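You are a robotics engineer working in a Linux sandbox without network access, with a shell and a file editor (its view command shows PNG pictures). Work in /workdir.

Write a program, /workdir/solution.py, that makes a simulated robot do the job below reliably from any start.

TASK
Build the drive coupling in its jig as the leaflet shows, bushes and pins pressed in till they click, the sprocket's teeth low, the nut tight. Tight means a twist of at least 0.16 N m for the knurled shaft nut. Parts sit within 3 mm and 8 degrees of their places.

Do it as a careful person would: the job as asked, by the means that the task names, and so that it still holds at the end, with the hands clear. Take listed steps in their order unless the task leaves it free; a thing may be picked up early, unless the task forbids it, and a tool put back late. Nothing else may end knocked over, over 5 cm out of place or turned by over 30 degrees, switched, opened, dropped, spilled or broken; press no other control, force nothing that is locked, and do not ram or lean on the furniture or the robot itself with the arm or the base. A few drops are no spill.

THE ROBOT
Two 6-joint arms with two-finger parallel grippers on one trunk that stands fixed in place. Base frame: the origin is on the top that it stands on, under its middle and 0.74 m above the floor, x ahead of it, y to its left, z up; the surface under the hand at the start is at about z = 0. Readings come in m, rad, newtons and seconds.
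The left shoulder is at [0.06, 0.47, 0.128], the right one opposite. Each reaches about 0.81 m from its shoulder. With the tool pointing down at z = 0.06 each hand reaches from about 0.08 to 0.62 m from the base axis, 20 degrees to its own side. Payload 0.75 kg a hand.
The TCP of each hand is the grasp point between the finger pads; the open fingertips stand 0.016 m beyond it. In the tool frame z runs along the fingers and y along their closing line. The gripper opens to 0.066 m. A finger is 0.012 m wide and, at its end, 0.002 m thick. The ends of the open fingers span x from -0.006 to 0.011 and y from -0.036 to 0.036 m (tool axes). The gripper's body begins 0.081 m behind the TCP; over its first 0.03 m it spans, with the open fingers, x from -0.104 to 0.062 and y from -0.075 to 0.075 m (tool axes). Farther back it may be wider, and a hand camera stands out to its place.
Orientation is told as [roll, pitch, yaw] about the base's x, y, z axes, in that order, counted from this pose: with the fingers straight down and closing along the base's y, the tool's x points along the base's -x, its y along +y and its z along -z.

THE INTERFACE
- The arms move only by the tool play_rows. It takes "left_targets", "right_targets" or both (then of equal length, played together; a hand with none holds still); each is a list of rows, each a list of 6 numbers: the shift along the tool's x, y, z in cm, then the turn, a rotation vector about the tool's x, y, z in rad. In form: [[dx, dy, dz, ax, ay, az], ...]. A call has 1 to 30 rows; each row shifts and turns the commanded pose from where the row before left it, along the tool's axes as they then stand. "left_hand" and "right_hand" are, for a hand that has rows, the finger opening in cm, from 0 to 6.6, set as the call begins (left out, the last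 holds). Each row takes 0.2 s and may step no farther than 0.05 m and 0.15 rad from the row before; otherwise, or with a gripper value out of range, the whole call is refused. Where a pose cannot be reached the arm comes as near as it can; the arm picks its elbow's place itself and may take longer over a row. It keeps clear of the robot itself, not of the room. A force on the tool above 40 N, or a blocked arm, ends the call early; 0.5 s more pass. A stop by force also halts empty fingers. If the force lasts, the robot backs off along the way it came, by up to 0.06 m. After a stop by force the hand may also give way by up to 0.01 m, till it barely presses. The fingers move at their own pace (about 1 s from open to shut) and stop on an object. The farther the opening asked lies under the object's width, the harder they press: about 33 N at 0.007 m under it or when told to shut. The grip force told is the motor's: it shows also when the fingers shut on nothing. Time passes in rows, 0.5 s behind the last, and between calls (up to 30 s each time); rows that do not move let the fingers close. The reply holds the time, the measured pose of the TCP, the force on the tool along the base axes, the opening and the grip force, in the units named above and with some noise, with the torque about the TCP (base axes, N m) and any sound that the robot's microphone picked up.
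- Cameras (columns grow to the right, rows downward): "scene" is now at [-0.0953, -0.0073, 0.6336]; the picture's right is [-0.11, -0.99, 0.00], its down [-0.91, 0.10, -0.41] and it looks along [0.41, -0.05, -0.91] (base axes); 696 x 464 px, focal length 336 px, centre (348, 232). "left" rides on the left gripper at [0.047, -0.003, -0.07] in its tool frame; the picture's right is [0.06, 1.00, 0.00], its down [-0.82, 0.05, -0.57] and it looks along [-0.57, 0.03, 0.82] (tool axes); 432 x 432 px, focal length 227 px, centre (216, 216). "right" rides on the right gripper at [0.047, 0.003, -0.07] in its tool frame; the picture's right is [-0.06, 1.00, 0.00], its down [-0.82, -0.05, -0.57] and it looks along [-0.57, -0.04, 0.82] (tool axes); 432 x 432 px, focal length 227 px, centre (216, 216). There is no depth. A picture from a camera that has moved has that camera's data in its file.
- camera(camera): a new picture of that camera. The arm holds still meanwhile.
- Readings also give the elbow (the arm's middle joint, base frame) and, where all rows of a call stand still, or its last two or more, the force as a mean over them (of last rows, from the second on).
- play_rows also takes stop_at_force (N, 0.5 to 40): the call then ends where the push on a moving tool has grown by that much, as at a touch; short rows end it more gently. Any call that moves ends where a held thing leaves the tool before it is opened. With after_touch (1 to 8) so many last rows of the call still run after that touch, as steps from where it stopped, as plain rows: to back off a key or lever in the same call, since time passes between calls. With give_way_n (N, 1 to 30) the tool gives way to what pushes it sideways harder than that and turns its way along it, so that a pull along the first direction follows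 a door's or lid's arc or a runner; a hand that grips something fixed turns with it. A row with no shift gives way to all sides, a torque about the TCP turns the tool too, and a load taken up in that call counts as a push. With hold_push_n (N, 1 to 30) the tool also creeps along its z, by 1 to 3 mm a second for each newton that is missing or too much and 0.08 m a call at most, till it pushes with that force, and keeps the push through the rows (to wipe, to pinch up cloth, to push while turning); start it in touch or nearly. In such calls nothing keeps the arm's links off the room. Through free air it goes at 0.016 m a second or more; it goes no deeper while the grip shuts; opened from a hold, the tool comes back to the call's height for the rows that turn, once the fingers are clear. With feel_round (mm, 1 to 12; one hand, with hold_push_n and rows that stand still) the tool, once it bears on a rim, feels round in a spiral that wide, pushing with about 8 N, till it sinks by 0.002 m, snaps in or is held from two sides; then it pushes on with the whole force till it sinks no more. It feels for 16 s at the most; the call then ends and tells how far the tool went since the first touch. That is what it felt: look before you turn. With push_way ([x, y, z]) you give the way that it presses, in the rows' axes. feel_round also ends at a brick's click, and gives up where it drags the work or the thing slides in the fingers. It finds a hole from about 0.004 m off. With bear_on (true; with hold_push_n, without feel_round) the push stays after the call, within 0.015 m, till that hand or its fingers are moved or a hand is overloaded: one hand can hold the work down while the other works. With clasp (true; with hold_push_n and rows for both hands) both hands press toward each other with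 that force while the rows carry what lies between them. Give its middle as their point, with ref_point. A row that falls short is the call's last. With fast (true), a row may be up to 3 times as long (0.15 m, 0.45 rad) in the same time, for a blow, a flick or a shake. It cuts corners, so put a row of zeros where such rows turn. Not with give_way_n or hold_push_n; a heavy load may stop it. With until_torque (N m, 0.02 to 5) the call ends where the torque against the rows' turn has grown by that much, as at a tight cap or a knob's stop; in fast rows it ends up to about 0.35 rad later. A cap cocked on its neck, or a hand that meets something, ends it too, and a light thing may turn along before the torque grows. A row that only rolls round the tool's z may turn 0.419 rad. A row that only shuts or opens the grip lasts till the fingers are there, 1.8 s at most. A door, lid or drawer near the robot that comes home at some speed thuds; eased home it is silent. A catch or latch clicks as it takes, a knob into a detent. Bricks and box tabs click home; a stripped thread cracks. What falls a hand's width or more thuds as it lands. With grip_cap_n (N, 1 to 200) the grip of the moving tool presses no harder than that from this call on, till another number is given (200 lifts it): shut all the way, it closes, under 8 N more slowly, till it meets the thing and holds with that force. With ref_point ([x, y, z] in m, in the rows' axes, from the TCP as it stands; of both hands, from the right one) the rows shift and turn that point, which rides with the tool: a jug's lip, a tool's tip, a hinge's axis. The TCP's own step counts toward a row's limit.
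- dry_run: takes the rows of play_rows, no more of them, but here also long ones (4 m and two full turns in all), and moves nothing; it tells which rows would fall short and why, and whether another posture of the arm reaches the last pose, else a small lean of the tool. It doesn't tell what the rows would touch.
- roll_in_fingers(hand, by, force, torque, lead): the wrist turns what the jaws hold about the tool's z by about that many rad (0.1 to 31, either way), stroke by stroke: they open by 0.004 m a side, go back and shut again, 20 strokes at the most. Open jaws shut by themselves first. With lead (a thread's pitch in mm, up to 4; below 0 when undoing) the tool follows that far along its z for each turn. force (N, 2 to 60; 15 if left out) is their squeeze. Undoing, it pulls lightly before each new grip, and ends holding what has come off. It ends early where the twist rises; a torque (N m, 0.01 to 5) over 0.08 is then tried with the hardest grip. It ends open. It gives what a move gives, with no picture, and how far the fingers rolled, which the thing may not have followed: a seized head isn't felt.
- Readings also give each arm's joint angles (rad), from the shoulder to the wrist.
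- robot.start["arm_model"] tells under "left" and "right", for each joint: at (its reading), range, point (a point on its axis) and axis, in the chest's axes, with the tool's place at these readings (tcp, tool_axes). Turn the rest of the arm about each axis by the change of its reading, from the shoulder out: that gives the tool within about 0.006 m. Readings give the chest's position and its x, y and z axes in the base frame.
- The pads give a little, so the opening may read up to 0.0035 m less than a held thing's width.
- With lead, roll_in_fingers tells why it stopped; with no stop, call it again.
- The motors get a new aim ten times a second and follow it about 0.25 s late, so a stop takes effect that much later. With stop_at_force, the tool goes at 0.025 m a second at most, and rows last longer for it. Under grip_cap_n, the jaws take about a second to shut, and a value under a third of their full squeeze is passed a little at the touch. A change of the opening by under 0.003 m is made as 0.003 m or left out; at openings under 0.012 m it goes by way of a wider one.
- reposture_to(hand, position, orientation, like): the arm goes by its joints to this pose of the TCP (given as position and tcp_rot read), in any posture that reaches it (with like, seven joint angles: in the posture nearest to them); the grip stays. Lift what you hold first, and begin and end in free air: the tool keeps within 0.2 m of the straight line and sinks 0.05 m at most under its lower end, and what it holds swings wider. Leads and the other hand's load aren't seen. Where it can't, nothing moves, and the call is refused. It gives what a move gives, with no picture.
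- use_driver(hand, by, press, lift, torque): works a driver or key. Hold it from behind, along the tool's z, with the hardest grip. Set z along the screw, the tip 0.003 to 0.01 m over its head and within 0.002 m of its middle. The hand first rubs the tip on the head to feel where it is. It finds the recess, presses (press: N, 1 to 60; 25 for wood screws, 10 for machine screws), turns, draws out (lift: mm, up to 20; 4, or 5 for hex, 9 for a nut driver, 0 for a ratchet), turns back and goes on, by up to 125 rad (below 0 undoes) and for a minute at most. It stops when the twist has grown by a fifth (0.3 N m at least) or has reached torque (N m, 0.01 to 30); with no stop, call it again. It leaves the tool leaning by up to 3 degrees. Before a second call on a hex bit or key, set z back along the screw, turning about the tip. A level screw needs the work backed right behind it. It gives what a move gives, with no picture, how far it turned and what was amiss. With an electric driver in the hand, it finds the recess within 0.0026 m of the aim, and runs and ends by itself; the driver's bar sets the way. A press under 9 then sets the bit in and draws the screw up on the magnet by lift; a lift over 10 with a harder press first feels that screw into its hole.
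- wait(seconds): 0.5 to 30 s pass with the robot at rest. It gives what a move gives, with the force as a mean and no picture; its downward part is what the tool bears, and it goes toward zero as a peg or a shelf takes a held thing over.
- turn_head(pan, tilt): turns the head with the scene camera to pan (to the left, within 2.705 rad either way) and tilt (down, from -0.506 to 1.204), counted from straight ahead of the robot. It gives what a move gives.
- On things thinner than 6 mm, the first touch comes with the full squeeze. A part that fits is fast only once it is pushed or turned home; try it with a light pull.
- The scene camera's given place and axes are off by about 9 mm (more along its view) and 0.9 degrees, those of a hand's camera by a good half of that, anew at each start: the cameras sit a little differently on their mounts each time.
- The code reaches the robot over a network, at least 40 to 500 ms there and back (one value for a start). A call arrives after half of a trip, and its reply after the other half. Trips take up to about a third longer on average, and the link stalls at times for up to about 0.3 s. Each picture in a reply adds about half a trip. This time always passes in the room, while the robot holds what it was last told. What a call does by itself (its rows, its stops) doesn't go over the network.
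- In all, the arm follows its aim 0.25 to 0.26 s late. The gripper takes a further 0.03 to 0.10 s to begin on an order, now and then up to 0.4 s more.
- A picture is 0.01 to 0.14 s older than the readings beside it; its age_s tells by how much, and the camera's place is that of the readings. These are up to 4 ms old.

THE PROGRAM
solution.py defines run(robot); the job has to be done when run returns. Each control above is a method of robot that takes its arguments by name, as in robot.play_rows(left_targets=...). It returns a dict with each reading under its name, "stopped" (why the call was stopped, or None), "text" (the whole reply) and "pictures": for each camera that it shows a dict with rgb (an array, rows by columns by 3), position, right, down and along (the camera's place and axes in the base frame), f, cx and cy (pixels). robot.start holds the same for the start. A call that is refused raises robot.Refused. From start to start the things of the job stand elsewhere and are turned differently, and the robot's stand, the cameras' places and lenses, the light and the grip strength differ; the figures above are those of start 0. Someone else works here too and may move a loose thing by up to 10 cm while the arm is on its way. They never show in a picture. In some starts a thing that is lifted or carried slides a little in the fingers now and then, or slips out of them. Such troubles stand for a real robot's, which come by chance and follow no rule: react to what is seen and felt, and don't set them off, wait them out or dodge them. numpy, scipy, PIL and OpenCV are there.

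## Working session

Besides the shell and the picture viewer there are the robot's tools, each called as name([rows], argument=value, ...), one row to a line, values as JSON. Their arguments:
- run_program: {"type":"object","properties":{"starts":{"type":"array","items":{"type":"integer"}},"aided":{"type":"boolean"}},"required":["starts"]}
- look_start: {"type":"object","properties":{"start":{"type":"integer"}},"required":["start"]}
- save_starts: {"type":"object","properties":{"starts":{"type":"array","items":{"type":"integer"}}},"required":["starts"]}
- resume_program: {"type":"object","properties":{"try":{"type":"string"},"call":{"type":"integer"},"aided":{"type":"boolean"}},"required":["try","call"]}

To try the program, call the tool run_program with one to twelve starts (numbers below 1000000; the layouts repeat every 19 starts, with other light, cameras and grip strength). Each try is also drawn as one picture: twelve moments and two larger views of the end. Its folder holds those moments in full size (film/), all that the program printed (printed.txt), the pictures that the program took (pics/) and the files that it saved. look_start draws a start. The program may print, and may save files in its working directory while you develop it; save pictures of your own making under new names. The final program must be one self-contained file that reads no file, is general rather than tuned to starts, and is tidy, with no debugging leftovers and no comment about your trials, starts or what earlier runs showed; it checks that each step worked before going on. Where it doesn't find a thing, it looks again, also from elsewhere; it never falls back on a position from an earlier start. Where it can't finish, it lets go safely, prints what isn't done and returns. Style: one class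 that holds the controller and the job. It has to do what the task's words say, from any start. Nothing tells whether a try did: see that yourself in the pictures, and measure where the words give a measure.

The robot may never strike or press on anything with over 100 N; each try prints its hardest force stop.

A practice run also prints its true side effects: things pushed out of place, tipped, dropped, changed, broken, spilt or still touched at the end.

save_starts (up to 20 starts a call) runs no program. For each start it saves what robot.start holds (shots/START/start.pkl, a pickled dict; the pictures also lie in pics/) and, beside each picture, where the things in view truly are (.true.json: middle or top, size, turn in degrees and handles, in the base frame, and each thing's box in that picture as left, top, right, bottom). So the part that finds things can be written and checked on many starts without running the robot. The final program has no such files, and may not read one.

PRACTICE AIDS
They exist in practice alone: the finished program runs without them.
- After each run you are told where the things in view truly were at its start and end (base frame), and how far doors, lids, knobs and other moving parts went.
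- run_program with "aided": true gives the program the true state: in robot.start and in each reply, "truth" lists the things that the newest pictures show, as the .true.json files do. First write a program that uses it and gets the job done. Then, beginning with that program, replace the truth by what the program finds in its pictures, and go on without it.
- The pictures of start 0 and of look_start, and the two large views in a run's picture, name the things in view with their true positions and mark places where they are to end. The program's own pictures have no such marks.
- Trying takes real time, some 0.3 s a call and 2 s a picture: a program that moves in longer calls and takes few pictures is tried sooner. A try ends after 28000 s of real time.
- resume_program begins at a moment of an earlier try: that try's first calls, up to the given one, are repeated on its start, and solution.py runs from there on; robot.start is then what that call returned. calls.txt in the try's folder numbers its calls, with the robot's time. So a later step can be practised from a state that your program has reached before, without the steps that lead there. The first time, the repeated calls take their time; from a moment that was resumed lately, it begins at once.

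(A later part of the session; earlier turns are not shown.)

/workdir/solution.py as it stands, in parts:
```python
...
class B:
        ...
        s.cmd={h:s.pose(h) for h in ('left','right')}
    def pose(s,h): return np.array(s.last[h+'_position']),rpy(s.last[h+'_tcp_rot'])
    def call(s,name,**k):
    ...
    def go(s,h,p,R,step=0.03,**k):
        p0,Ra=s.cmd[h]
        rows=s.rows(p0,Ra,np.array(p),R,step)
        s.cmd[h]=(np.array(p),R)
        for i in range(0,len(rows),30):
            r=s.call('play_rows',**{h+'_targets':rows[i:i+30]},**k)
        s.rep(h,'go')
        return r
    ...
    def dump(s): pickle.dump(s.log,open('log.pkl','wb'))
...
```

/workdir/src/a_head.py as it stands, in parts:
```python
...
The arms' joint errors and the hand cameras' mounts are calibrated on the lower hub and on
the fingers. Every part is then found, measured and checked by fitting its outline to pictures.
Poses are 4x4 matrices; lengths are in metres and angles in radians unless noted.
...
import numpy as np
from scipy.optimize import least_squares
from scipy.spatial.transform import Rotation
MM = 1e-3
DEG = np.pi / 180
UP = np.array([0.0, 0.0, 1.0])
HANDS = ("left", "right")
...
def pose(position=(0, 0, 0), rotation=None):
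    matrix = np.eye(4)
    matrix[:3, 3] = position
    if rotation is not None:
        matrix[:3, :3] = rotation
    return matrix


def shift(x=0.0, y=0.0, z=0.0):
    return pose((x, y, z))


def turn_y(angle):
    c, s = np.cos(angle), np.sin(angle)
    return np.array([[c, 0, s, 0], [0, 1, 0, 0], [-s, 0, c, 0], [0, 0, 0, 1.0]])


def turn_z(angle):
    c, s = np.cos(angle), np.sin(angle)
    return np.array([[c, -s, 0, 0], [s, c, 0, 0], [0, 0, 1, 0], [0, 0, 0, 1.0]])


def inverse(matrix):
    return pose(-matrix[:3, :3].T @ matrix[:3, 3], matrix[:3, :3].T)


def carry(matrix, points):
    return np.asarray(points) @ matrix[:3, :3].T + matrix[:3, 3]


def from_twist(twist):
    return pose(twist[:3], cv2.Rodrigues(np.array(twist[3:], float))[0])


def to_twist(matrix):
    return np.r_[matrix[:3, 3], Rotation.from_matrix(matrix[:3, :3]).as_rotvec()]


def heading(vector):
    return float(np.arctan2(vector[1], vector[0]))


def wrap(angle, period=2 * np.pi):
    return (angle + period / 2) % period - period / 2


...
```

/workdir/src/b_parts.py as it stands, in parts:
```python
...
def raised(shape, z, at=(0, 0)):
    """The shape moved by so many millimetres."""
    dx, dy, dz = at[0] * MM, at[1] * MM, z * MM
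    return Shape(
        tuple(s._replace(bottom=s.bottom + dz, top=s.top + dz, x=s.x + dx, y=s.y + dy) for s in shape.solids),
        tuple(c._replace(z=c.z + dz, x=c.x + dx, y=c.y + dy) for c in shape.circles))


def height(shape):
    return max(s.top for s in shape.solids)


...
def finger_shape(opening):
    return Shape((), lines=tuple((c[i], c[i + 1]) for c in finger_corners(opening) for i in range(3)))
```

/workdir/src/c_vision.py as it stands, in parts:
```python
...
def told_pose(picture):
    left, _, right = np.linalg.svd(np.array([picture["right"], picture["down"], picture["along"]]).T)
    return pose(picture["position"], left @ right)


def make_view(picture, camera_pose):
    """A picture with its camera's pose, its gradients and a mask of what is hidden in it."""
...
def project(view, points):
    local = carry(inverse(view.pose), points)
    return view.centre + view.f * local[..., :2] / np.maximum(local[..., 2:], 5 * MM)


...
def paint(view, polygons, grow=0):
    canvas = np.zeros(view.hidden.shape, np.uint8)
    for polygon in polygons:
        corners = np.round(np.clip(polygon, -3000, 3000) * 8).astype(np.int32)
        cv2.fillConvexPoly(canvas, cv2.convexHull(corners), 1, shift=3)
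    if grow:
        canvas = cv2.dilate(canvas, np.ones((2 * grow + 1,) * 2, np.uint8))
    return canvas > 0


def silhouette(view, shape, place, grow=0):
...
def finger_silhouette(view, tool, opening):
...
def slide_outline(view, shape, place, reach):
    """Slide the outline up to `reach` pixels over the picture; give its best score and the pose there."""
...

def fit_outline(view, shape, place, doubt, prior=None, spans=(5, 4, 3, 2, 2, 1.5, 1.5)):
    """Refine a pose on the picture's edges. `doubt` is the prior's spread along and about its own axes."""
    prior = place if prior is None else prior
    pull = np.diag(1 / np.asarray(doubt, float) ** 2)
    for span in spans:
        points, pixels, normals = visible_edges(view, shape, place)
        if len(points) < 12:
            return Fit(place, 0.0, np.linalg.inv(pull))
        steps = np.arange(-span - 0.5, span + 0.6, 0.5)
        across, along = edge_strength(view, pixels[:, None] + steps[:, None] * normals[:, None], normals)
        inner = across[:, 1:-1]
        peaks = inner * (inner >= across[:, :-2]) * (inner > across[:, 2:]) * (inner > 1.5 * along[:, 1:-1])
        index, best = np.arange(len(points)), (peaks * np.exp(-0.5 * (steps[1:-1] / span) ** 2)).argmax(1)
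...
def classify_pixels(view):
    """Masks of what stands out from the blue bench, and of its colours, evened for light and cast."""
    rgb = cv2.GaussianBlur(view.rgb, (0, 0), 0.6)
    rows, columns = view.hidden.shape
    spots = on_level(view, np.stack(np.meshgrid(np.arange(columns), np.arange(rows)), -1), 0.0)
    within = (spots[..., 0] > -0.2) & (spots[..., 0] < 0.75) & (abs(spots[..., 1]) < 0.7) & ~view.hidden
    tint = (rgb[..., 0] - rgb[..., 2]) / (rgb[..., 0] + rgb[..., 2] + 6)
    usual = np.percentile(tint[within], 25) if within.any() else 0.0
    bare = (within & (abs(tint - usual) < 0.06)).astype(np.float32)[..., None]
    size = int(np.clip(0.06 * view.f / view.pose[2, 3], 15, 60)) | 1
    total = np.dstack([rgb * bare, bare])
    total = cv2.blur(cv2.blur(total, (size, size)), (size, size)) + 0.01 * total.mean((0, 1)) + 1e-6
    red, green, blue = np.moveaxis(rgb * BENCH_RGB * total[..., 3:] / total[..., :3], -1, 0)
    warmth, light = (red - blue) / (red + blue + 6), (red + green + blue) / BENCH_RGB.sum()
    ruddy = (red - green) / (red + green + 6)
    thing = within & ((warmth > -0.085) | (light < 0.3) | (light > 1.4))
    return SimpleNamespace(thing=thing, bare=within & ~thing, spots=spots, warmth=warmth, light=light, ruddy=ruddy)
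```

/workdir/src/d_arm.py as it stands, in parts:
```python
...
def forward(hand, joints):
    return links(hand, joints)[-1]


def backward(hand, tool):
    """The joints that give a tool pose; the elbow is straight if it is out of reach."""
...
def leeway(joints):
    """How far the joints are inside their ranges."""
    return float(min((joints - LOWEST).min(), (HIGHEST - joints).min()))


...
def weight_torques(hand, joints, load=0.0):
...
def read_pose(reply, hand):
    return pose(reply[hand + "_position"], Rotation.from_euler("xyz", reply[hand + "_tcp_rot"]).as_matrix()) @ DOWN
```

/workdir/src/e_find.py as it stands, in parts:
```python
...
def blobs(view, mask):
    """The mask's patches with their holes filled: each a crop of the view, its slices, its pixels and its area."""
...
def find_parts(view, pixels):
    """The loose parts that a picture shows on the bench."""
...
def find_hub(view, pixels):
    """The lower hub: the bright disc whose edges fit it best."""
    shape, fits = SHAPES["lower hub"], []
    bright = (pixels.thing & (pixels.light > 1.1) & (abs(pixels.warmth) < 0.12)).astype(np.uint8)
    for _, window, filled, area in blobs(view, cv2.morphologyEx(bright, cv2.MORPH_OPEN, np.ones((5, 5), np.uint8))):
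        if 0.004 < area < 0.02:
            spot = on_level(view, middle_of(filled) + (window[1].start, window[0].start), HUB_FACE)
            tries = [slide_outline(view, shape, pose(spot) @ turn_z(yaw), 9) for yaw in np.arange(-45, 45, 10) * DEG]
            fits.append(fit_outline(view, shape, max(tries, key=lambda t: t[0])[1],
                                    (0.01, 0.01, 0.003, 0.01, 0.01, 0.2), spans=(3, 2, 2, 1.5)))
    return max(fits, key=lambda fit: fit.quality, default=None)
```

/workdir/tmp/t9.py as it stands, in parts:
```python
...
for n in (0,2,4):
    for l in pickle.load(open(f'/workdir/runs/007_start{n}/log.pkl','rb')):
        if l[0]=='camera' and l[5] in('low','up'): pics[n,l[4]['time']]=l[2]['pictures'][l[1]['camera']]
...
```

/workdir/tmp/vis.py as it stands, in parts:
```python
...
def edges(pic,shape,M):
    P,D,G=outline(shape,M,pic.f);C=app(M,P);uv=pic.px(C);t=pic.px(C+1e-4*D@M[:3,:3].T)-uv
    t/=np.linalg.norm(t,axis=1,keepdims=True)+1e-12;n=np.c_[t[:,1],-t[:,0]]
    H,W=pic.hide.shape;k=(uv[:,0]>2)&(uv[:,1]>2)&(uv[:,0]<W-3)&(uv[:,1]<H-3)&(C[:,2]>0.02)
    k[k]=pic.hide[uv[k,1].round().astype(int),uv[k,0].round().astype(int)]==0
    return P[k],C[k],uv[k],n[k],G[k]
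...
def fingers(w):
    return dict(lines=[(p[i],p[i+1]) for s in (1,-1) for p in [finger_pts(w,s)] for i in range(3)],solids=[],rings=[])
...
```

View /workdir/tmp/a.png

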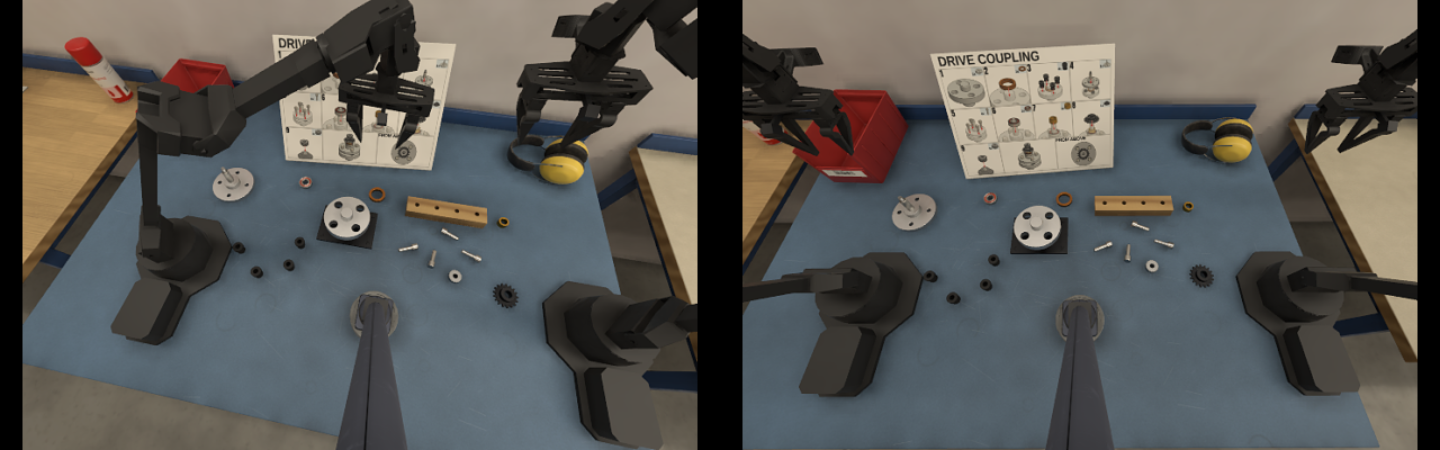

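```bash
cd /workdir; python3 - <<'EOF'
import re
def sub(f,a,b):
    s=open(f).read();assert a in s,(f,a);open(f,'w').write(s.replace(a,b))
sub('src/a_head.py','from scipy.optimize import least_squares','from scipy.ndimage import distance_transform_edt, map_coordinates\nfrom scipy.optimize import least_squares')
sub('src/a_head.py','def heading(vector):','''def adjoint(matrix):
    """The matrix that takes a twist from a frame to its parent."""
    rotation = matrix[:3, :3]
    return np.block([[rotation, np.cross(matrix[:3, 3], rotation.T).T], [np.zeros((3, 3)), rotation]])


def heading(vector):''')
sub('src/c_vision.py','''        corners = np.round(np.clip(polygon, -3000, 3000) * 8).astype(np.int32)
''','''        outward = polygon - polygon.mean(0)
        inset = polygon - 0.5 * outward / (np.linalg.norm(outward, axis=1, keepdims=True) + 1e-9)
        corners = np.round(np.clip(inset, -3000, 3000) * 8).astype(np.int32)
''')
sub('src/c_vision.py','''def fit_outline(view, shape, place, doubt, prior=None, spans=(5, 4, 3, 2, 2, 1.5, 1.5)):
    """Refine a pose on the picture's edges. `doubt` is the prior's spread along and about its own axes."""
    prior = place if prior is None else prior
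    pull = np.diag(1 / np.asarray(doubt, float) ** 2)
''','''def fit_outline(view, shape, place, doubt, prior=None, axes=None, spans=(5, 4, 3, 2, 2, 1.5, 1.5)):
    """Refine a pose on the picture's edges.

    `doubt` is the prior's spread along and about `axes` (its own if left out), in mm and degrees.
    """
    prior = place if prior is None else prior
    spread = np.multiply(doubt, [MM] * 3 + [DEG] * 3)
    pull = adjoint(np.eye(4) if axes is None else inverse(axes) @ prior) / spread[:, None]
    pull = pull.T @ pull
''')
sub('src/c_vision.py','(light < 0.3)','(light < 0.45)')
sub('src/e_find.py','(0.01, 0.01, 0.003, 0.01, 0.01, 0.2)','(10, 10, 3, 0.5, 0.5, 10)')
EOF
cat > src/f_room.py <<'EOF'
# ---------------------------------------------------------------- free room

# Obstacles are upright columns: x, y, radius, bottom, top.
ROBOT_COLUMNS = np.array(
    [(0, 0, 0.055, 0, 0.02), (0, 0, 0.04, 0, 0.12)]
    + [(-0.4 * z, 0, 0.04, z - 0.05, z + 0.05) for z in np.arange(0.1, 0.6, 0.07)]
    + [(x, y, size, 0, top) for y in (-0.47, 0.47)
       for x, size, top in ((0.06, 0.105, 0.012), (0.06, 0.075, 0.16), (-0.08, 0.075, 0.08))])
GRID_CORNER, GRID_STEP, GRID_SHAPE = np.array([-0.3, -0.75, 0.005]), 0.01, (115, 151, 33)
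PAD_TIP = np.array([2.6, 0, 16]) * MM


def columns(shape, place):
    rows = []
    for s in shape.solids:
        ends = carry(place, [(s.x, s.y, z) for z in (s.bottom, (s.bottom + s.top) / 2, s.top)])
        if abs(place[2, 2]) > 0.95:
            rows.append((*ends[1, :2], s.radius, ends[:, 2].min(), ends[:, 2].max()))
        else:
            rows += [(x, y, s.radius, z - s.radius, z + s.radius) for x, y, z in ends]
    return np.array(rows)


def gripper_points(opening):
    """Points on the gripper in the tool frame; the fourth value is the room that each needs."""
    points = []
    for back in (0, 8, 16, 26, 36, 50, 66, 82):
        points += [(x, side * (opening / MM / 2 + y), 16 - back, back / 16)
                   for x in (-3 - 0.3 * back, 2, 8 + 0.24 * back) for y in (0, min(2 + 0.42 * back, 24))
                   for side in (1, -1)]
    points += [(x, y, z, 10) for x in (-25, 0, 25) for y in range(-75, 76, 25) for z in (-83, -125)]
    points += [(x, y, z, 10) for x in (45, 68) for y in (-12, 12) for z in (-68, -100)]
    points += [(x, y, z, 10) for x in (-113, -82, -50) for y in (-35, 0, 35) for z in (-96, -152)]
    points += [(0, 0, z, 45) for z in (-160, -200)]
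    return np.array(points) * MM


def shape_points(shape, place):
    angles = np.arange(12) * np.pi / 6
    points = [(s.radius * np.cos(a), s.radius * np.sin(a), z)
              for s in shape.solids for z in (s.bottom, s.top) for a in angles]
    return np.c_[carry(place, points), np.zeros(len(points))]


def column_gaps(points, obstacles):
    """Each point's distance from the nearest column."""
    x, y, size, bottom, top = obstacles.T
    beside = np.hypot(points[:, :1] - x, points[:, 1:2] - y) - size
    beyond = np.maximum(points[:, 2:] - top, bottom - points[:, 2:])
    return np.where((beside > 0) & (beyond > 0), np.hypot(beside, beyond), np.maximum(beside, beyond)).min(1)


def clutter_field(view, pixels, known):
    """Distances to whatever else stands on the bench, taken as tall as the picture allows."""
    unknown = cv2.morphologyEx((~pixels.bare & ~known).astype(np.uint8), cv2.MORPH_OPEN, np.ones((3, 3), np.uint8))
    low = np.zeros(unknown.shape, bool)
    for _, window, filled, area in blobs(view, unknown):
        wooden = 0.1 < np.median(pixels.warmth[window][filled]) < 0.4
        low[window] |= filled & (area < 0.002 or (area < 0.02 and wooden))
    cells = GRID_CORNER + GRID_STEP * np.moveaxis(np.indices(GRID_SHAPE, np.float32), 0, -1)
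    u, v = np.moveaxis(np.round(project(view, cells)).astype(np.int32), -1, 0)
    u, v = np.clip(u, 0, unknown.shape[1] - 1), np.clip(v, 0, unknown.shape[0] - 1)
    taken = np.cumprod((unknown[v, u] > 0) & ~(low[v, u] & (cells[..., 2] > 0.03)), axis=2, dtype=bool)
    for x, y, size, *_ in ROBOT_COLUMNS:
        taken[np.hypot(cells[:, :, 0, 0] - x, cells[:, :, 0, 1] - y) < size + 0.035] = False
    return (distance_transform_edt(~taken) - 0.5).astype(np.float32) * GRID_STEP


def clutter_gaps(points, field):
    cells = (points - GRID_CORNER) / GRID_STEP
    above = np.maximum(cells[:, 2] - GRID_SHAPE[2] + 1, 0) * GRID_STEP
    return map_coordinates(field, cells.T, order=1, mode="nearest") + above
EOF
cat > src/g_job.py <<'EOF'
# ---------------------------------------------------------------- the job

# Where the fingertips end above a part's foot, the width that they hold there (both in mm),
# the tool's leans from the part's axis in order of liking (degrees), and the part's mass.
Grip = namedtuple("Grip", "tips width leans mass")
UPRIGHT = (0, 15, -15, 28, -28)
GRIPS = {
    "ring": Grip(2, 44, UPRIGHT, 0.06),
    "bush": Grip(17, 24, UPRIGHT, 0.01),
    "upper hub": Grip(30, 16, UPRIGHT, 0.4),
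    "pin": Grip(34.5, 17, (54, 62, 48, 84), 0.04),
    "bearing": Grip(2, 35, UPRIGHT, 0.05),
    "collar": Grip(2, 25, UPRIGHT, 0.03),
    "sprocket": Grip(6, 28, UPRIGHT, 0.08),
    "nut": Grip(5, 28, UPRIGHT, 0.06),
}

# The leaflet's steps: the part, the places for it on the lower hub, and the heights over the
# hub's face of its foot when it is home and when it begins to go on (all in mm).
Step = namedtuple("Step", "kind places seat mouth")
MIDDLE = [(0, 0)]
STEPS = (
    Step("ring", MIDDLE, 0, 15),
    Step("bush", HOLES, -16.5, 0),
    Step("upper hub", MIDDLE, 9, 15),
    Step("pin", HOLES, -13, 21),
    Step("bearing", MIDDLE, 35, 87),
    Step("collar", MIDDLE, 46, 87),
    Step("sprocket", MIDDLE, 60, 87),
    Step("nut", MIDDLE, 76, 87),
)

# The joints trail their aims by a droop for each N m of weight and by the play of their friction.
DROOP = np.array([0, 3, 3, 10, 10, 0]) * 1e-3
PLAY = np.array([4, 9, 8, 1.5, 2, 5]) * 1e-3

# An arm's errors: six joint offsets, the fingers' place on the wrist, and the sag of three joints.
USUAL_ERRORS = np.r_[np.zeros(6), 1.1 * MM, 0.5 * MM, 0, 0.2 * DEG, 0, 0, 0, 0, -0.4 * DEG]
ERROR_SPREAD = np.r_[np.array([1, 1, 1, 3, 3, 3]) * DEG, [0.7 * MM] * 3, np.array([0.5, 0.5, 0.5, 0.05, 0.1, 0.5]) * DEG]

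OPEN = 0.066
HOVER = 0.045
Plan = namedtuple("Plan", "cost hand grasp tool")


def true_pose(hand, joints, torques, errors):
    sag = np.r_[0, errors[12:], errors[14], 0] * torques
    return forward(hand, joints + errors[:6] + sag) @ from_twist(errors[6:12])


def grasp_pose(kind, tilt):
    """The tool's pose on a part: the pads pinch its axis a little behind their tips."""
    depth = 6 * MM
    rise = 0 if kind == "pin" else 4 * MM * abs(np.sin(tilt * DEG))
    return shift(z=GRIPS[kind].tips * MM + depth + rise) @ turn_y(tilt * DEG) @ DOWN @ pose(depth * UP - PAD_TIP)


def spins(place, count=24):
    return [place @ turn_z(angle) for angle in np.arange(count) * 2 * np.pi / count]


class Setback(Exception):
    """A step did not work and has to be tried again."""


class CouplingBuilder:
    def __init__(self, robot):
        self.robot = robot
        self.reply = robot.start
        self.arms = {hand: SimpleNamespace(
            aim=self.joints(hand), sense=np.zeros(6), stuck=np.zeros(6), errors=USUAL_ERRORS, opening=OPEN, held=None,
            mount=inverse(read_pose(robot.start, hand)) @ told_pose(robot.start["pictures"][hand])) for hand in HANDS}
        self.hub = None
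        self.fitted = []
        self.parts = []
        self.sightings = []
        self.scene_error = np.eye(4)
        self.clutter = np.ones(GRID_SHAPE, np.float32)

    # ------------------------------------------------------------ where the arms are

    def joints(self, hand):
        return backward(hand, read_pose(self.reply, hand))

    def torques(self, hand, joints):
        held = self.arms[hand].held
        return weight_torques(hand, joints, GRIPS[held.kind].mass if held else 0.0)

    def tool(self, hand, joints=None):
        """Where the fingers truly are at these readings of the joints."""
        joints = self.joints(hand) if joints is None else joints
        return true_pose(hand, joints, self.torques(hand, joints), self.arms[hand].errors)

    def joints_for(self, hand, tool):
        errors = self.arms[hand].errors
        joints = backward(hand, tool @ inverse(from_twist(errors[6:12]))) - errors[:6]
        return joints - np.r_[0, errors[12:], errors[14], 0] * self.torques(hand, joints)

    def width(self, hand):
        return self.reply[hand + "_gripper_width"]

    # ------------------------------------------------------------ moving

    def play(self, hand, aims, **options):
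        """Send the joints' aims as rows."""
        arm, rows = self.arms[hand], []
        for aim in aims:
            count = 1
            while True:
                tools = [forward(hand, joints) for joints in np.linspace(arm.aim, aim, count + 1)]
                steps = np.array([to_twist(inverse(a) @ b) for a, b in zip(tools, tools[1:])])
                if (np.linalg.norm(steps.reshape(-1, 2, 3), axis=2) < (0.048, 0.148)).all():
                    break
                count += 1
            rows += (steps * [100, 100, 100, 1, 1, 1]).tolist()
            arm.aim = aim
        for first in range(0, len(rows), 30):
            self.reply = self.robot.play_rows(**{hand + "_targets": rows[first:first + 30]}, **options)
            if self.reply["stopped"]:
                return False
        return True

    def follow(self, hand, path, **options):
        """Lead the joints along a path, ahead of it by their droop and play."""
        arm, begin = self.arms[hand], self.joints(hand)
        slack = np.clip(begin - arm.aim - DROOP * self.torques(hand, begin), -2.2 * PLAY, 2.2 * PLAY)
        aims, last = [], begin
        for joints in path:
            moving = abs(joints - last) > 2e-4
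            sense = np.where(moving, np.sign(joints - last), arm.sense)
            slack = np.where(sense != arm.sense, -sense * PLAY, slack - sense * moving * arm.stuck * 0.25 * PLAY)
            arm.sense, arm.stuck, last = sense, np.zeros(6), np.where(moving, joints, last)
            aims.append(joints - DROOP * self.torques(hand, joints) - slack)
        free = self.play(hand, aims, **options)
        arm.stuck = (abs(self.joints(hand) - begin) < 0.25 * abs(last - begin)).astype(float)
        return free

    def slide(self, hand, target, pace=0.012, **options):
        """Move the tool along a straight line, easing out at its end."""
        begin = self.tool(hand)
        twist = to_twist(inverse(begin) @ target)
        count = int(2 + max(np.linalg.norm(twist[:3]) / pace, np.linalg.norm(twist[3:]) / 0.08))
        shares = np.sin(np.linspace(0, np.pi / 2, count + 1)[1:])
        return self.follow(hand, [self.joints_for(hand, begin @ from_twist(twist * s)) for s in shares], **options)

    def settle(self, hand, target, point=PAD_TIP, tolerance=0.3 * MM):
        """Bring a point of the tool to its place; the wrist makes up for the big joints' last sticking."""
        goal = carry(target, point)
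        for attempt in range(6):
            now, wanted = self.joints(hand), self.joints_for(hand, target)
            loose = abs(wanted - now) > np.array([3, 3, 3, 9, 9, 12]) * 1e-3 * (1 + attempt / 4)
            if not loose.any() and np.hypot(*(goal - carry(self.tool(hand), point))[:2]) < tolerance:
                return
            joints = np.where(loose | (np.arange(6) // 2 == 2) & loose, wanted, now)
            if loose[:3].any():
                joints[3:5] = wanted[3:5]
            here = carry(self.tool(hand, joints), point)
            slopes = np.array([carry(self.tool(hand, joints + 1e-3 * unit), point) - here
                               for unit in np.eye(6)[[0, 3, 4]]]).T[:2] / 1e-3 * (0.1, 1, 1)
            turn = slopes.T @ np.linalg.solve(slopes @ slopes.T + 4e-4 * np.eye(2), (goal - here)[:2])
            joints[[0, 3, 4]] += turn * (0.1, 1, 1)
            if not self.follow(hand, [(now + joints) / 2, joints]):
                raise Setback("the hand met something")

    def grip(self, hand, opening, **options):
        self.arms[hand].opening = opening
        self.play(hand, [self.arms[hand].aim], **{hand + "_hand": opening * 100}, **options)

    def take_aim(self, hand):
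        """Tell the arm to stay where it is, so that its aim is known."""
        joints, turn = self.joints(hand), Rotation.from_matrix((read_pose(self.reply, hand) @ DOWN)[:3, :3])
        self.reply = self.robot.reposture_to(hand=hand, position=list(self.reply[hand + "_position"]),
                                             orientation=turn.as_euler("xyz").tolist())
        self.arms[hand].aim, self.arms[hand].sense = joints, np.zeros(6)

    # ------------------------------------------------------------ finding a way

    def assembly(self):
        """The shape of what is built so far, on the lower hub's face."""
        shapes = [SHAPES["lower hub"]] + [raised(SHAPES[step.kind], step.seat, at) for step, at in self.fitted]
        return Shape(sum((s.solids for s in shapes), ()), sum((s.circles for s in shapes), ()))

    def obstacles(self, but=None):
        things = [(SHAPES[part.kind], part.pose) for part in self.parts if part is not but]
        if self.hub is not None:
            things += [(JIG, self.hub), (self.assembly(), self.hub)]
        return np.vstack([ROBOT_COLUMNS] + [columns(*thing) for thing in things])

    def gaps(self, tool, points, obstacles):
        placed = carry(tool, points[:, :3])
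        gaps = np.minimum(column_gaps(placed, obstacles), clutter_gaps(placed, self.clutter))
        return np.minimum(gaps, placed[:, 2] + 2 * MM) - points[:, 3]

    def awkwardness(self, hand, tool, opening, obstacles, rise=HOVER):
        """How awkward it is to come down to a pose from above; infinite where the arm cannot."""
        lifts = [shift(z=z) @ tool for z in (0, rise / 3, rise)]
        joints = self.joints_for(hand, tool)
        spare = leeway(joints)
        spare = min(spare, leeway(self.joints_for(hand, lifts[-1]))) if spare > 0 else spare
        if spare <= 0:
            return np.inf
        gaps = np.concatenate([self.gaps(lift, gripper_points(opening), obstacles) for lift in lifts])
        if gaps.min() < 0:
            return np.inf
        crowding = np.sum(np.maximum(1 - gaps / (14 * MM), 0) ** 3) / 4
        return crowding + 3 * max(1 - spare / 0.3, 0) ** 2 + 0.1 * abs(joints[5]) + 0.1 * abs(joints[3])

    def best_tool(self, hand, tools, opening, obstacles, rise=HOVER):
        return min(((self.awkwardness(hand, tool, opening, obstacles, rise), tool) for tool in tools),
                   key=lambda pair: pair[0])

    def tucked(self, hand, waist=0.0, roll=0.0):
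        joints = backward(hand, pose(SHOULDERS[hand] + (0.22, 0, 0.125)) @ DOWN)
        return np.r_[waist, joints[1:5], roll]

    def travel(self, hand, target, **options):
        """Go by the joints to a pose, on the shortest of some ways that is free."""
        arm, obstacles = self.arms[hand], self.obstacles()
        points = gripper_points(max(arm.opening, self.width(hand)))
        if arm.held:
            points = np.vstack([points, shape_points(SHAPES[arm.held.kind], arm.held.pose)])
        ends = [self.joints(hand), self.joints_for(hand, target)]

        def gap(joints):
            return self.gaps(self.tool(hand, joints), points, obstacles).min()

        def detours(joints):
            tucked = self.tucked(hand, joints[0], joints[5])
            lifted = [self.joints_for(hand, shift(z=z) @ self.tool(hand, joints)) for z in (0.03, 0.07, 0.12, 0.18)]
            return [joints] + [q for q in lifted if leeway(q) > 0] + [joints + s * (tucked - joints) for s in (0.3, 0.6, 1)]

        def spaced(corners, pace):
            tips = np.array([forward(hand, q)[:3, 3] for q in corners])
            lengths = np.maximum(np.linalg.norm(np.diff(tips, axis=0), axis=1) / 0.04,
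                                 abs(np.diff(corners, axis=0)).max(1) / 0.13) + 1e-6
            marks = np.r_[0, np.cumsum(lengths)]
            return np.array([np.interp(pace(marks[-1]), marks, column) for column in np.transpose(corners)]).T

        def eased(length):
            speeds = np.r_[0.3, 0.65, np.ones(max(int(np.ceil(length - 2)), 0)), 0.6, 0.3, 0.12, 0.04]
            return np.cumsum(speeds) * length / speeds.sum()

        def shortfall(corners):
            way = spaced(corners, lambda length: np.arange(0.3, length, 0.4))
            tips = np.array([forward(hand, q)[:3, 3] for q in [*ends, *way]])
            needed = np.min([gap(q) + 0.4 * np.linalg.norm(tips[2:] - tip, axis=1) for q, tip in zip(ends, tips)], 0)
            return max((min(need - 2 * MM, 0.025) - gap(q) for q, need in zip(way, needed)), default=0)

        ways = [[ends[0], a, b, ends[1]] for a in detours(ends[0]) for b in detours(ends[1])]
        ways.sort(key=lambda corners: len(spaced(corners, lambda length: np.arange(0, length, 0.1))))
        way = next((way for way in ways if shortfall(way) <= 0), None) or min(ways, key=shortfall)
        if not self.follow(hand, spaced(way, eased), **options):
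            raise Setback("the hand met something on its way")

    def park(self, hand):
        if abs(self.joints(hand) - self.tucked(hand)).max() > 0.1:
            self.arms[hand].opening = OPEN
            self.travel(hand, self.tool(hand, self.tucked(hand)), **{hand + "_hand": OPEN * 100})

    # ------------------------------------------------------------ looking

    def look(self, hand):
        picture, tool = self.robot.camera(camera=hand)["pictures"][hand], self.tool(hand)
        view = make_view(picture, tool @ self.arms[hand].mount)
        view.hidden = finger_silhouette(view, tool, self.width(hand))
        return view

    def survey(self):
        """Park the hands and map the bench with the scene camera."""
        for hand in HANDS:
            self.park(hand)
        picture = self.robot.camera(camera="scene")["pictures"]["scene"]
        view = make_view(picture, self.scene_error @ told_pose(picture))
        if self.hub is None:
            fit = find_hub(view, classify_pixels(view))
            if fit is None or fit.quality < 0.6:
                raise Setback("the lower hub is not in sight")
            self.hub = pose((*fit.pose[:2, 3], HUB_FACE)) @ turn_z(wrap(heading(fit.pose[:3, 0]), np.pi / 2))
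        view.hidden = silhouette(view, JIG, self.hub, 1) | silhouette(view, self.assembly(), self.hub, 2)
        pixels = classify_pixels(view)
        self.parts = [part for part in find_parts(view, pixels)
                      if column_gaps(part.pose[None, :3, 3], ROBOT_COLUMNS[:1])[0] > 0.005]
        known = view.hidden.copy()
        for part in self.parts:
            known |= silhouette(view, SHAPES[part.kind], part.pose, 3)
        self.clutter = clutter_field(view, pixels, known)

    def find_mount(self, hand):
        """Place a hand's camera by where it sees the fingers."""
        view, tool, shape = self.look(hand), self.tool(hand), finger_shape(self.width(hand))
        view.hidden[:] = False
        fit = fit_outline(view, shape, slide_outline(view, shape, tool, 25)[1], (5, 5, 5, 0.6, 0.6, 0.6), tool,
                          spans=(10, 8, 6, 4, 3, 2, 2))
        if fit.quality > 0.4:
            self.arms[hand].mount = inverse(fit.pose) @ view.pose
        return fit

    def calibrate(self, hand):
        """Learn an arm's errors from varied views of the lower hub."""
        obstacles, shape, taken = self.obstacles(), SHAPES["lower hub"], []
        for _ in range(9):
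            distance = 0.095 if taken else 0.15
            tools = [place @ turn_y(tilt * DEG) @ DOWN @ shift(0.2 * distance, 0, -distance)
                     for place in spins(self.hub, 12) for tilt in (-15, 0, 25, 50)]
            options = [(self.joints_for(hand, tool), tool) for tool in tools
                       if self.awkwardness(hand, tool, OPEN + 0.03, obstacles, 0.01) < 2]
            if not options or len(taken) == 5:
                break
            joints, tool = max(options, key=lambda option: min(
                (np.linalg.norm((option[0] - q) * (2, 2, 2, 1, 1, 0.6)) for q in taken), default=-option[1][2, 2]))
            self.travel(hand, tool)
            view = self.look(hand)
            tries = [slide_outline(view, shape, self.hub @ turn_z(yaw * DEG), 45) for yaw in (-6, 0, 6)]
            fit = fit_outline(view, shape, max(tries, key=lambda t: t[0])[1], (30, 30, 30, 6, 6, 8),
                              spans=(10, 8, 6, 5, 4, 3, 2, 2, 1.5))
            taken.append(joints)
            if fit.quality > 0.6:
                self.add_sighting(hand, fit)

    def add_sighting(self, hand, fit):
        """Solve anew for both arms' errors and the hub's place."""
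        joints = self.joints(hand)
        noise = fit.covariance + np.diag([0.3 * MM] * 3 + [0.12 * DEG] * 3) ** 2
        self.sightings.append((hand, joints, self.torques(hand, joints), inverse(self.tool(hand)) @ fit.pose,
                               np.linalg.inv(np.linalg.cholesky(noise))))

        def unpack(values):
            errors = {name: USUAL_ERRORS + ERROR_SPREAD * part for name, part in zip(HANDS, values[:30].reshape(2, -1))}
            return errors, self.hub @ shift(*values[30:32] * 0.03) @ turn_z(values[32] * 0.1)

        def misses(values):
            errors, hub = unpack(values)
            return np.concatenate([values] + [
                weight @ to_twist(inverse(hub) @ true_pose(name, q, torques, errors[name]) @ seen)
                for name, q, torques, seen, weight in self.sightings])

        errors, hub = unpack(least_squares(misses, np.zeros(33), method="lm", max_nfev=300).x)
        self.scene_error = pose(hub[:3, 3] - self.hub[:3, 3]) @ self.scene_error
        self.hub = hub
        for name in HANDS:
            self.arms[name].errors = errors[name]

    def prepare(self):
        for hand in HANDS:
            self.take_aim(hand)
            self.travel(hand, self.tool(hand, self.tucked(hand, self.joints(hand)[0])))
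            self.park(hand)
        self.reply = self.robot.turn_head(pan=0.0, tilt=1.1)
        self.survey()
        for hand in HANDS:
            self.find_mount(hand)
            self.calibrate(hand)
            self.park(hand)
EOF
cat > tmp/dev.py <<'EOF'


# ======================================================== development
import sys, pickle, os, json, time, traceback
np.set_printoptions(precision=2, suppress=True, linewidth=220)
def kd(nm): return {'lower coupling hub':'lower hub','upper coupling hub':'upper hub'}.get(nm,nm.split()[-1])
def tw(M): return to_twist(M)*([1e3]*3+[1/DEG]*3)
class Spy:
    def __init__(s, robot):
        s.r = robot; s.n = 0; s.start = robot.start; s.Refused = robot.Refused; s.truth = {}; s.npic = 0
    def __getattr__(s, name):
        def call(**k):
            r = getattr(s.r, name)(**k); s.n += 1
            if 'text' in r:
                extra = [l for l in r['text'].split('\n') if l.split(':')[0] not in r and not l.startswith(('chest','head pan','truth')) and l.strip()]
                if name != 'camera' and (extra or r.get('stopped')): print('   [%d %s]' % (s.n, name), r.get('stopped'), ' '.join(extra)[:420])
            if name == 'camera': s.truth = r.get('truth', [])
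            return r
        return call
class Dev(CouplingBuilder):
    def __init__(s, robot):
        sys.stdout = open('out.txt', 'w', buffering=1); os.makedirs('v', exist_ok=True)
        super().__init__(Spy(robot)); s.tag = ''
    def look(s, hand):
        v = super().look(hand); v.n = s.robot.n
        pickle.dump(dict(rgb=v.rgb.astype(np.uint8), pose=v.pose, f=v.f, c=v.centre, tool=s.tool(hand), width=s.width(hand), hand=hand, tag=s.tag,
                         hub=s.hub, truth=s.robot.truth, held=s.arms[hand].held and vars(s.arms[hand].held), fitted=[(tuple(a),b) for a,b in s.fitted]), open('v/%04d.pkl' % v.n, 'wb'))
        return v
    def add_sighting(s, hand, fit):
        print('sight', s.robot.n, hand, round(fit.quality, 2), tw(inverse(s.hub) @ fit.pose)); super().add_sighting(hand, fit)
    def find_mount(s, hand):
        m = s.arms[hand].mount; f = super().find_mount(hand); print('mount', round(f.quality, 2), tw(inverse(m) @ s.arms[hand].mount))
    def save(s, name):
        d = {k: v for k, v in vars(s).items() if k not in ('robot', 'reply')}
        d['fitted'] = [(STEPS.index(a), b) for a, b in s.fitted]
        pickle.dump((s.robot.n, d), open('st_%s.pkl' % name, 'wb')); print('== saved', name, 'call', s.robot.n, 't', s.reply['time'])
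    def load(s, path):
        s.robot.n, d = pickle.load(open('/workdir/runs/' + path, 'rb')); vars(s).update(d); s.fitted = [(STEPS[a], b) for a, b in s.fitted]
    def show(s, hand, tag, target=None):
        r = s.reply; T = s.tool(hand)
        print(tag, 'n', s.robot.n, 'tip', carry(T, PAD_TIP) * 1e3, '' if target is None else 'err %s' % np.r_[(carry(T, PAD_TIP) - carry(target, PAD_TIP)) * 1e3, tw(inverse(target) @ T)[3:]],
              'lag', (s.joints(hand) - s.arms[hand].aim - DROOP * s.torques(hand, s.joints(hand))).round(4) * 1e3, 'F', r[hand + '_wrist_force'], 'w', s.width(hand))
def resumed(robot):
    if 'pictures' not in robot.start or 'left' not in robot.start['pictures']:
        robot.start = dict(robot.start, pictures=pickle.load(open('/workdir/shots/0/start.pkl', 'rb'))['pictures'])
    return robot
EOF
cat > tmp/x1.py <<'EOF'
def run(robot):
    s = Dev(robot)
    try:
        s.prepare(); print(s.hub[:3,3], heading(s.hub[:3,0])/DEG, [s.arms[h].errors[:6]/DEG for h in HANDS]); s.survey(); s.save('cal')
        print([(p.kind, round(p.overlap,2)) for p in s.parts])
        done=set()
        for part in list(s.parts):
            if part.kind in done: continue
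            obs=s.obstacles(part); g=grasp_pose(part.kind, 84 if part.kind=='pin' else 0)
            (c,T),h=min(((s.best_tool(h,[p@g for p in spins(part.pose)],0.05,obs),h) for h in HANDS),key=lambda a:a[0][0])
            if c>10: continue
            done.add(part.kind); s.tag=part.kind
            for o in HANDS:
                if o!=h: s.park(o)
            T1=shift(z=HOVER)@T; s.travel(h,T1); s.show(h,part.kind+' travel',T1); s.settle(h,T1); s.show(h,' settled',T1); s.look(h)
            T2=shift(z=height(SHAPES[part.kind])*(part.kind not in('upper hub','pin','bush'))+.014)@T
            if part.kind!='upper hub':
                s.slide(h,T2); s.show(h,' slid',T2); s.settle(h,T2); s.show(h,' settled',T2); s.look(h); s.slide(h,T1)
            ctr=carry(part.pose,(0,0,height(SHAPES[part.kind])/2)); k=0
            for tilt in (30,-25):
                tools=[p@turn_y(tilt*DEG)@DOWN@shift(.01,0,-.075 if part.kind=='upper hub' else -.05) for p in spins(pose(ctr),12)]
                c,T=s.best_tool(h,tools,.07,s.obstacles(),.01)
                if c<10: s.travel(h,T); s.look(h)
        s.park('left');s.park('right')
    except Exception: print(traceback.format_exc())
EOF
cat > mk.sh <<'EOF'
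#!/bin/bash
cd /workdir; python3 - "$@" <<'PY'
import sys,glob
parts=[open(f).read().strip('\n') for f in sorted(glob.glob('src/*.py'))]
out=parts[0]
for p in parts[1:]: out+=('\n\n' if p.startswith('    ') else '\n\n\n')+p
out+='\n'
if len(sys.argv)>1: out+=open('tmp/dev.py').read()+open(sys.argv[1]).read()
compile(out,'solution.py','exec'); open('solution.py','w').write(out)
PY
EOF
chmod +x mk.sh; ./mk.sh tmp/x1.py; cat > tmp/fake.py <<'EOF'
# offline smoke test with a kinematic stand-in that replays parked scene pictures
import sys,pickle,numpy as np,os,glob,json,cv2
os.makedirs('/tmp/fk',exist_ok=True);os.chdir('/tmp/fk');G={};exec(open('/workdir/solution.py').read(),G);globals().update(G)
n=int(sys.argv[1])
class R:
    class Refused(Exception): pass
    def __init__(s):
        s.start=pickle.load(open(f'/workdir/shots/{n}/start.pkl','rb'));s.T={h:read_pose(s.start,h) for h in HANDS};s.t=0
        s.scene=[l[2]['pictures']['scene'] for l in pickle.load(open(f'/workdir/runs/007_start{n}/log.pkl','rb')) if l[0]=='camera' and 'scene' in l[2]['pictures']][0]
    def rep(s):
        r=dict(s.start,time=s.t,stopped=None,text='')
        for h in HANDS: r[h+'_position']=s.T[h][:3,3];r[h+'_tcp_rot']=Rotation.from_matrix((s.T[h]@DOWN)[:3,:3]).as_euler('xyz')
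        return r
    def play_rows(s,**k):
        for h in HANDS:
            for r in k.get(h+'_targets',[]): s.T[h]=s.T[h]@from_twist(np.array(r)/[100,100,100,1,1,1]);s.t+=.2
        s.t+=.5;return s.rep()
    def reposture_to(s,**k): return s.rep()
    turn_head=reposture_to
    def camera(s,camera): return {'pictures':{camera:s.scene if camera=='scene' else s.start['pictures'][camera]}}
import time;t=time.time();run(R());print('cpu',time.time()-t)
EOF
python3 tmp/fake.py 0; cut -c1-200 /tmp/fk/out.txt | grep -v '^ s' | head -30
```

```text
mount 0.99 [ 1.59 -3.51  1.79 -0.38  0.36  0.05]
mount 0.97 [ 0.7   2.62  2.66  0.49  0.06 -0.05]
[0.3  0.   0.06] 0.027011472927926952 [array([0., 0., 0., 0., 0., 0.]), array([0., 0., 0., 0., 0., 0.])]
== saved cal call 41 t 104.60000000000085
[('collar', np.float64(0.8)), ('bearing', np.float64(0.95)), ('bush', np.float64(0.87)), ('bush', np.float64(0.85)), ('bush', np.float64(0.86)), ('pin', np.float64(0.65)), ('bush', np.float64(0.83)), 
collar travel n 42 tip [  99.18 -116.44   48.61] err [-1.63  0.64  1.61 -0.03 -0.38 -0.47] lag [ -0.  -14.5  -8.7   0.1  -0.4  -0. ] F [-0.4, -1.0, 0.5] w 0.066
bearing travel n 57 tip [170.94   9.71  57.24] err [-0.29  6.03 10.24  0.03 -1.53  0.03] lag [ -0.  -21.4  -9.7   0.   -0.5  -0. ] F [-0.4, -1.0, 0.5] w 0.066
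bush travel n 79 tip [189.26 244.58  61.64] err [-0.91 -0.51 -0.36  0.   -0.06  0.23] lag [-0.  -9.  -8.6 -0.  -0.3 -0. ] F [0.4, 0.4, -0.6] w 0.066
pin travel n 95 tip [ 252.51 -251.16   48.52] err [-0.29  0.97  0.44 -0.13  0.15  0.01] lag [  0.  -10.4  -8.2  -0.1   0.3   0. ] F [-0.4, -1.0, 0.5] w 0.066
sprocket travel n 113 tip [ 262.48 -153.43   57.73] err [ 2.29  5.82  6.73  0.13 -1.22  0.02] lag [  0.  -15.3  -8.9   0.   -0.5   0. ] F [-0.4, -1.0, 0.5] w 0.066
nut travel n 134 tip [ 308.02 -440.95   54.45] err [ 1.13 -0.13  4.45 -0.03 -0.93  0.24] lag [ 0.  -8.4 -8.5 -0.  -0.4  0. ] F [-0.4, -1.0, 0.5] w 0.066
upper hub travel n 156 tip [385.87 211.5   78.32] err [-0.45 -1.76  3.32 -0.07 -0.58  0.52] lag [ -0.  -17.4  -9.4   0.   -0.4  -0. ] F [0.4, 0.4, -0.6] w 0.066
cpu 4.092324495315552
```

run_program(starts=[0,9], aided=true)

```text
start 0: the program ran to its end; ended at 287 s after 161 calls; force stops 0; side effects: none; picture: runs/009_start0/film.png
truly, at the start (base frame, m): bronze thrust ring middle [0.465, 0.053, 0.005], turned -46.0 degrees; upper coupling hub middle [0.386, 0.205, 0.039], turned 179.0 degrees; ball bearing middle [0.175, 0.0, 0.006], turned 164.0 degrees; brass distance collar middle [0.106, -0.12, 0.007], turned -110.0 degrees; chain sprocket middle [0.265, -0.163, 0.008], turned 26.0 degrees; rubber bush middle [0.196, 0.239, 0.012], turned 93.0 degrees; drive pin middle [0.249, -0.271, 0.007], turned -180.0 degrees; rubber bush middle [0.211, 0.342, 0.012], turned 84.0 degrees; drive pin middle [0.401, -0.081, 0.007], turned 104.0 degrees; rubber bush middle [0.262, 0.311, 0.012], turned 134.0 degrees; drive pin middle [0.4, 0.062, 0.007], turned 35.0 degrees; rubber bush middle [0.201, 0.142, 0.012], turned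 103.0 degrees; drive pin middle [0.315, -0.294, 0.007], turned -137.0 degrees; knurled shaft nut middle [0.309, -0.442, 0.008], turned -56.0 degrees; pin block middle [0.39, -0.24, 0.015], turned -90.0 degrees; lower coupling hub middle [0.31, 0.0, 0.043], turned -90.0 degrees
truly, at the end (base frame, m): bronze thrust ring middle [0.465, 0.053, 0.005], turned -46.0 degrees; upper coupling hub middle [0.386, 0.205, 0.039], turned 179.0 degrees; ball bearing middle [0.175, 0.0, 0.006], turned 164.0 degrees; brass distance collar middle [0.106, -0.12, 0.007], turned -110.0 degrees; chain sprocket middle [0.298, -0.206, 0.008], turned 21.0 degrees; rubber bush middle [0.196, 0.239, 0.012], turned 93.0 degrees; drive pin middle [0.249, -0.271, 0.007], turned -180.0 degrees; rubber bush middle [0.211, 0.342, 0.012], turned 84.0 degrees; drive pin middle [0.401, -0.081, 0.007], turned 104.0 degrees; rubber bush middle [0.262, 0.311, 0.012], turned 134.0 degrees; drive pin middle [0.4, 0.062, 0.007], turned 35.0 degrees; rubber bush middle [0.201, 0.142, 0.012], turned 103.0 degrees; drive pin middle [0.315, -0.294, 0.007], turned -137.0 degrees; knurled shaft nut middle [0.309, -0.442, 0.008], turned -56.0 degrees; pin block middle [0.39, -0.24, 0.015], turned -90.0 degrees; parts bin middle [0.59, 0.52, 0.063], turned -92.0 degrees

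start 9: the program ran to its end; ended at 383 s after 187 calls; force stops 0; side effects: none; picture: runs/009_start9/film.png
truly, at the start (base frame, m): bronze thrust ring middle [0.08, 0.121, 0.005], turned -155.0 degrees; upper coupling hub middle [0.23, 0.447, 0.039], turned 69.0 degrees; ball bearing middle [0.258, -0.123, 0.006], turned 174.0 degrees; brass distance collar middle [0.45, 0.062, 0.007], turned -69.0 degrees; chain sprocket middle [0.426, -0.399, 0.008], turned 8.0 degrees; rubber bush middle [0.526, 0.352, 0.012], turned 126.0 degrees; drive pin middle [0.3, -0.177, 0.007], turned 82.0 degrees; rubber bush middle [0.302, 0.227, 0.012], turned 109.0 degrees; drive pin middle [0.466, 0.0, 0.007], turned 14.0 degrees; rubber bush middle [0.262, 0.135, 0.012], turned 10.0 degrees; drive pin middle [0.36, -0.082, 0.007], turned 158.0 degrees; rubber bush middle [0.256, 0.319, 0.012], turned 140.0 degrees; drive pin middle [0.407, -0.062, 0.007], turned -57.0 degrees; knurled shaft nut middle [0.33, -0.293, 0.008], turned 89.0 degrees; lower coupling hub middle [0.36, 0.05, 0.043], turned -90.0 degrees; pin block middle [0.44, -0.19, 0.015], turned -90.0 degrees
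truly, at the end (base frame, m): bronze thrust ring middle [0.08, 0.121, 0.005], turned -155.0 degrees; upper coupling hub middle [0.23, 0.447, 0.039], turned 69.0 degrees; ball bearing middle [0.258, -0.123, 0.006], turned 174.0 degrees; brass distance collar middle [0.45, 0.062, 0.007], turned -69.0 degrees; chain sprocket middle [0.426, -0.399, 0.008], turned 8.0 degrees; rubber bush middle [0.526, 0.352, 0.012], turned 126.0 degrees; drive pin middle [0.3, -0.177, 0.007], turned 82.0 degrees; rubber bush middle [0.302, 0.227, 0.012], turned 109.0 degrees; drive pin middle [0.466, 0.0, 0.007], turned 14.0 degrees; rubber bush middle [0.262, 0.135, 0.012], turned 10.0 degrees; drive pin middle [0.36, -0.082, 0.007], turned 158.0 degrees; rubber bush middle [0.256, 0.319, 0.012], turned 140.0 degrees; drive pin middle [0.407, -0.062, 0.007], turned -57.0 degrees; knurled shaft nut middle [0.265, -0.221, 0.008], turned 39.0 degrees; pin block middle [0.44, -0.19, 0.015], turned -90.0 degrees; ear defenders middle [0.66, -0.45, 0.041], turned -20.0 degrees
```

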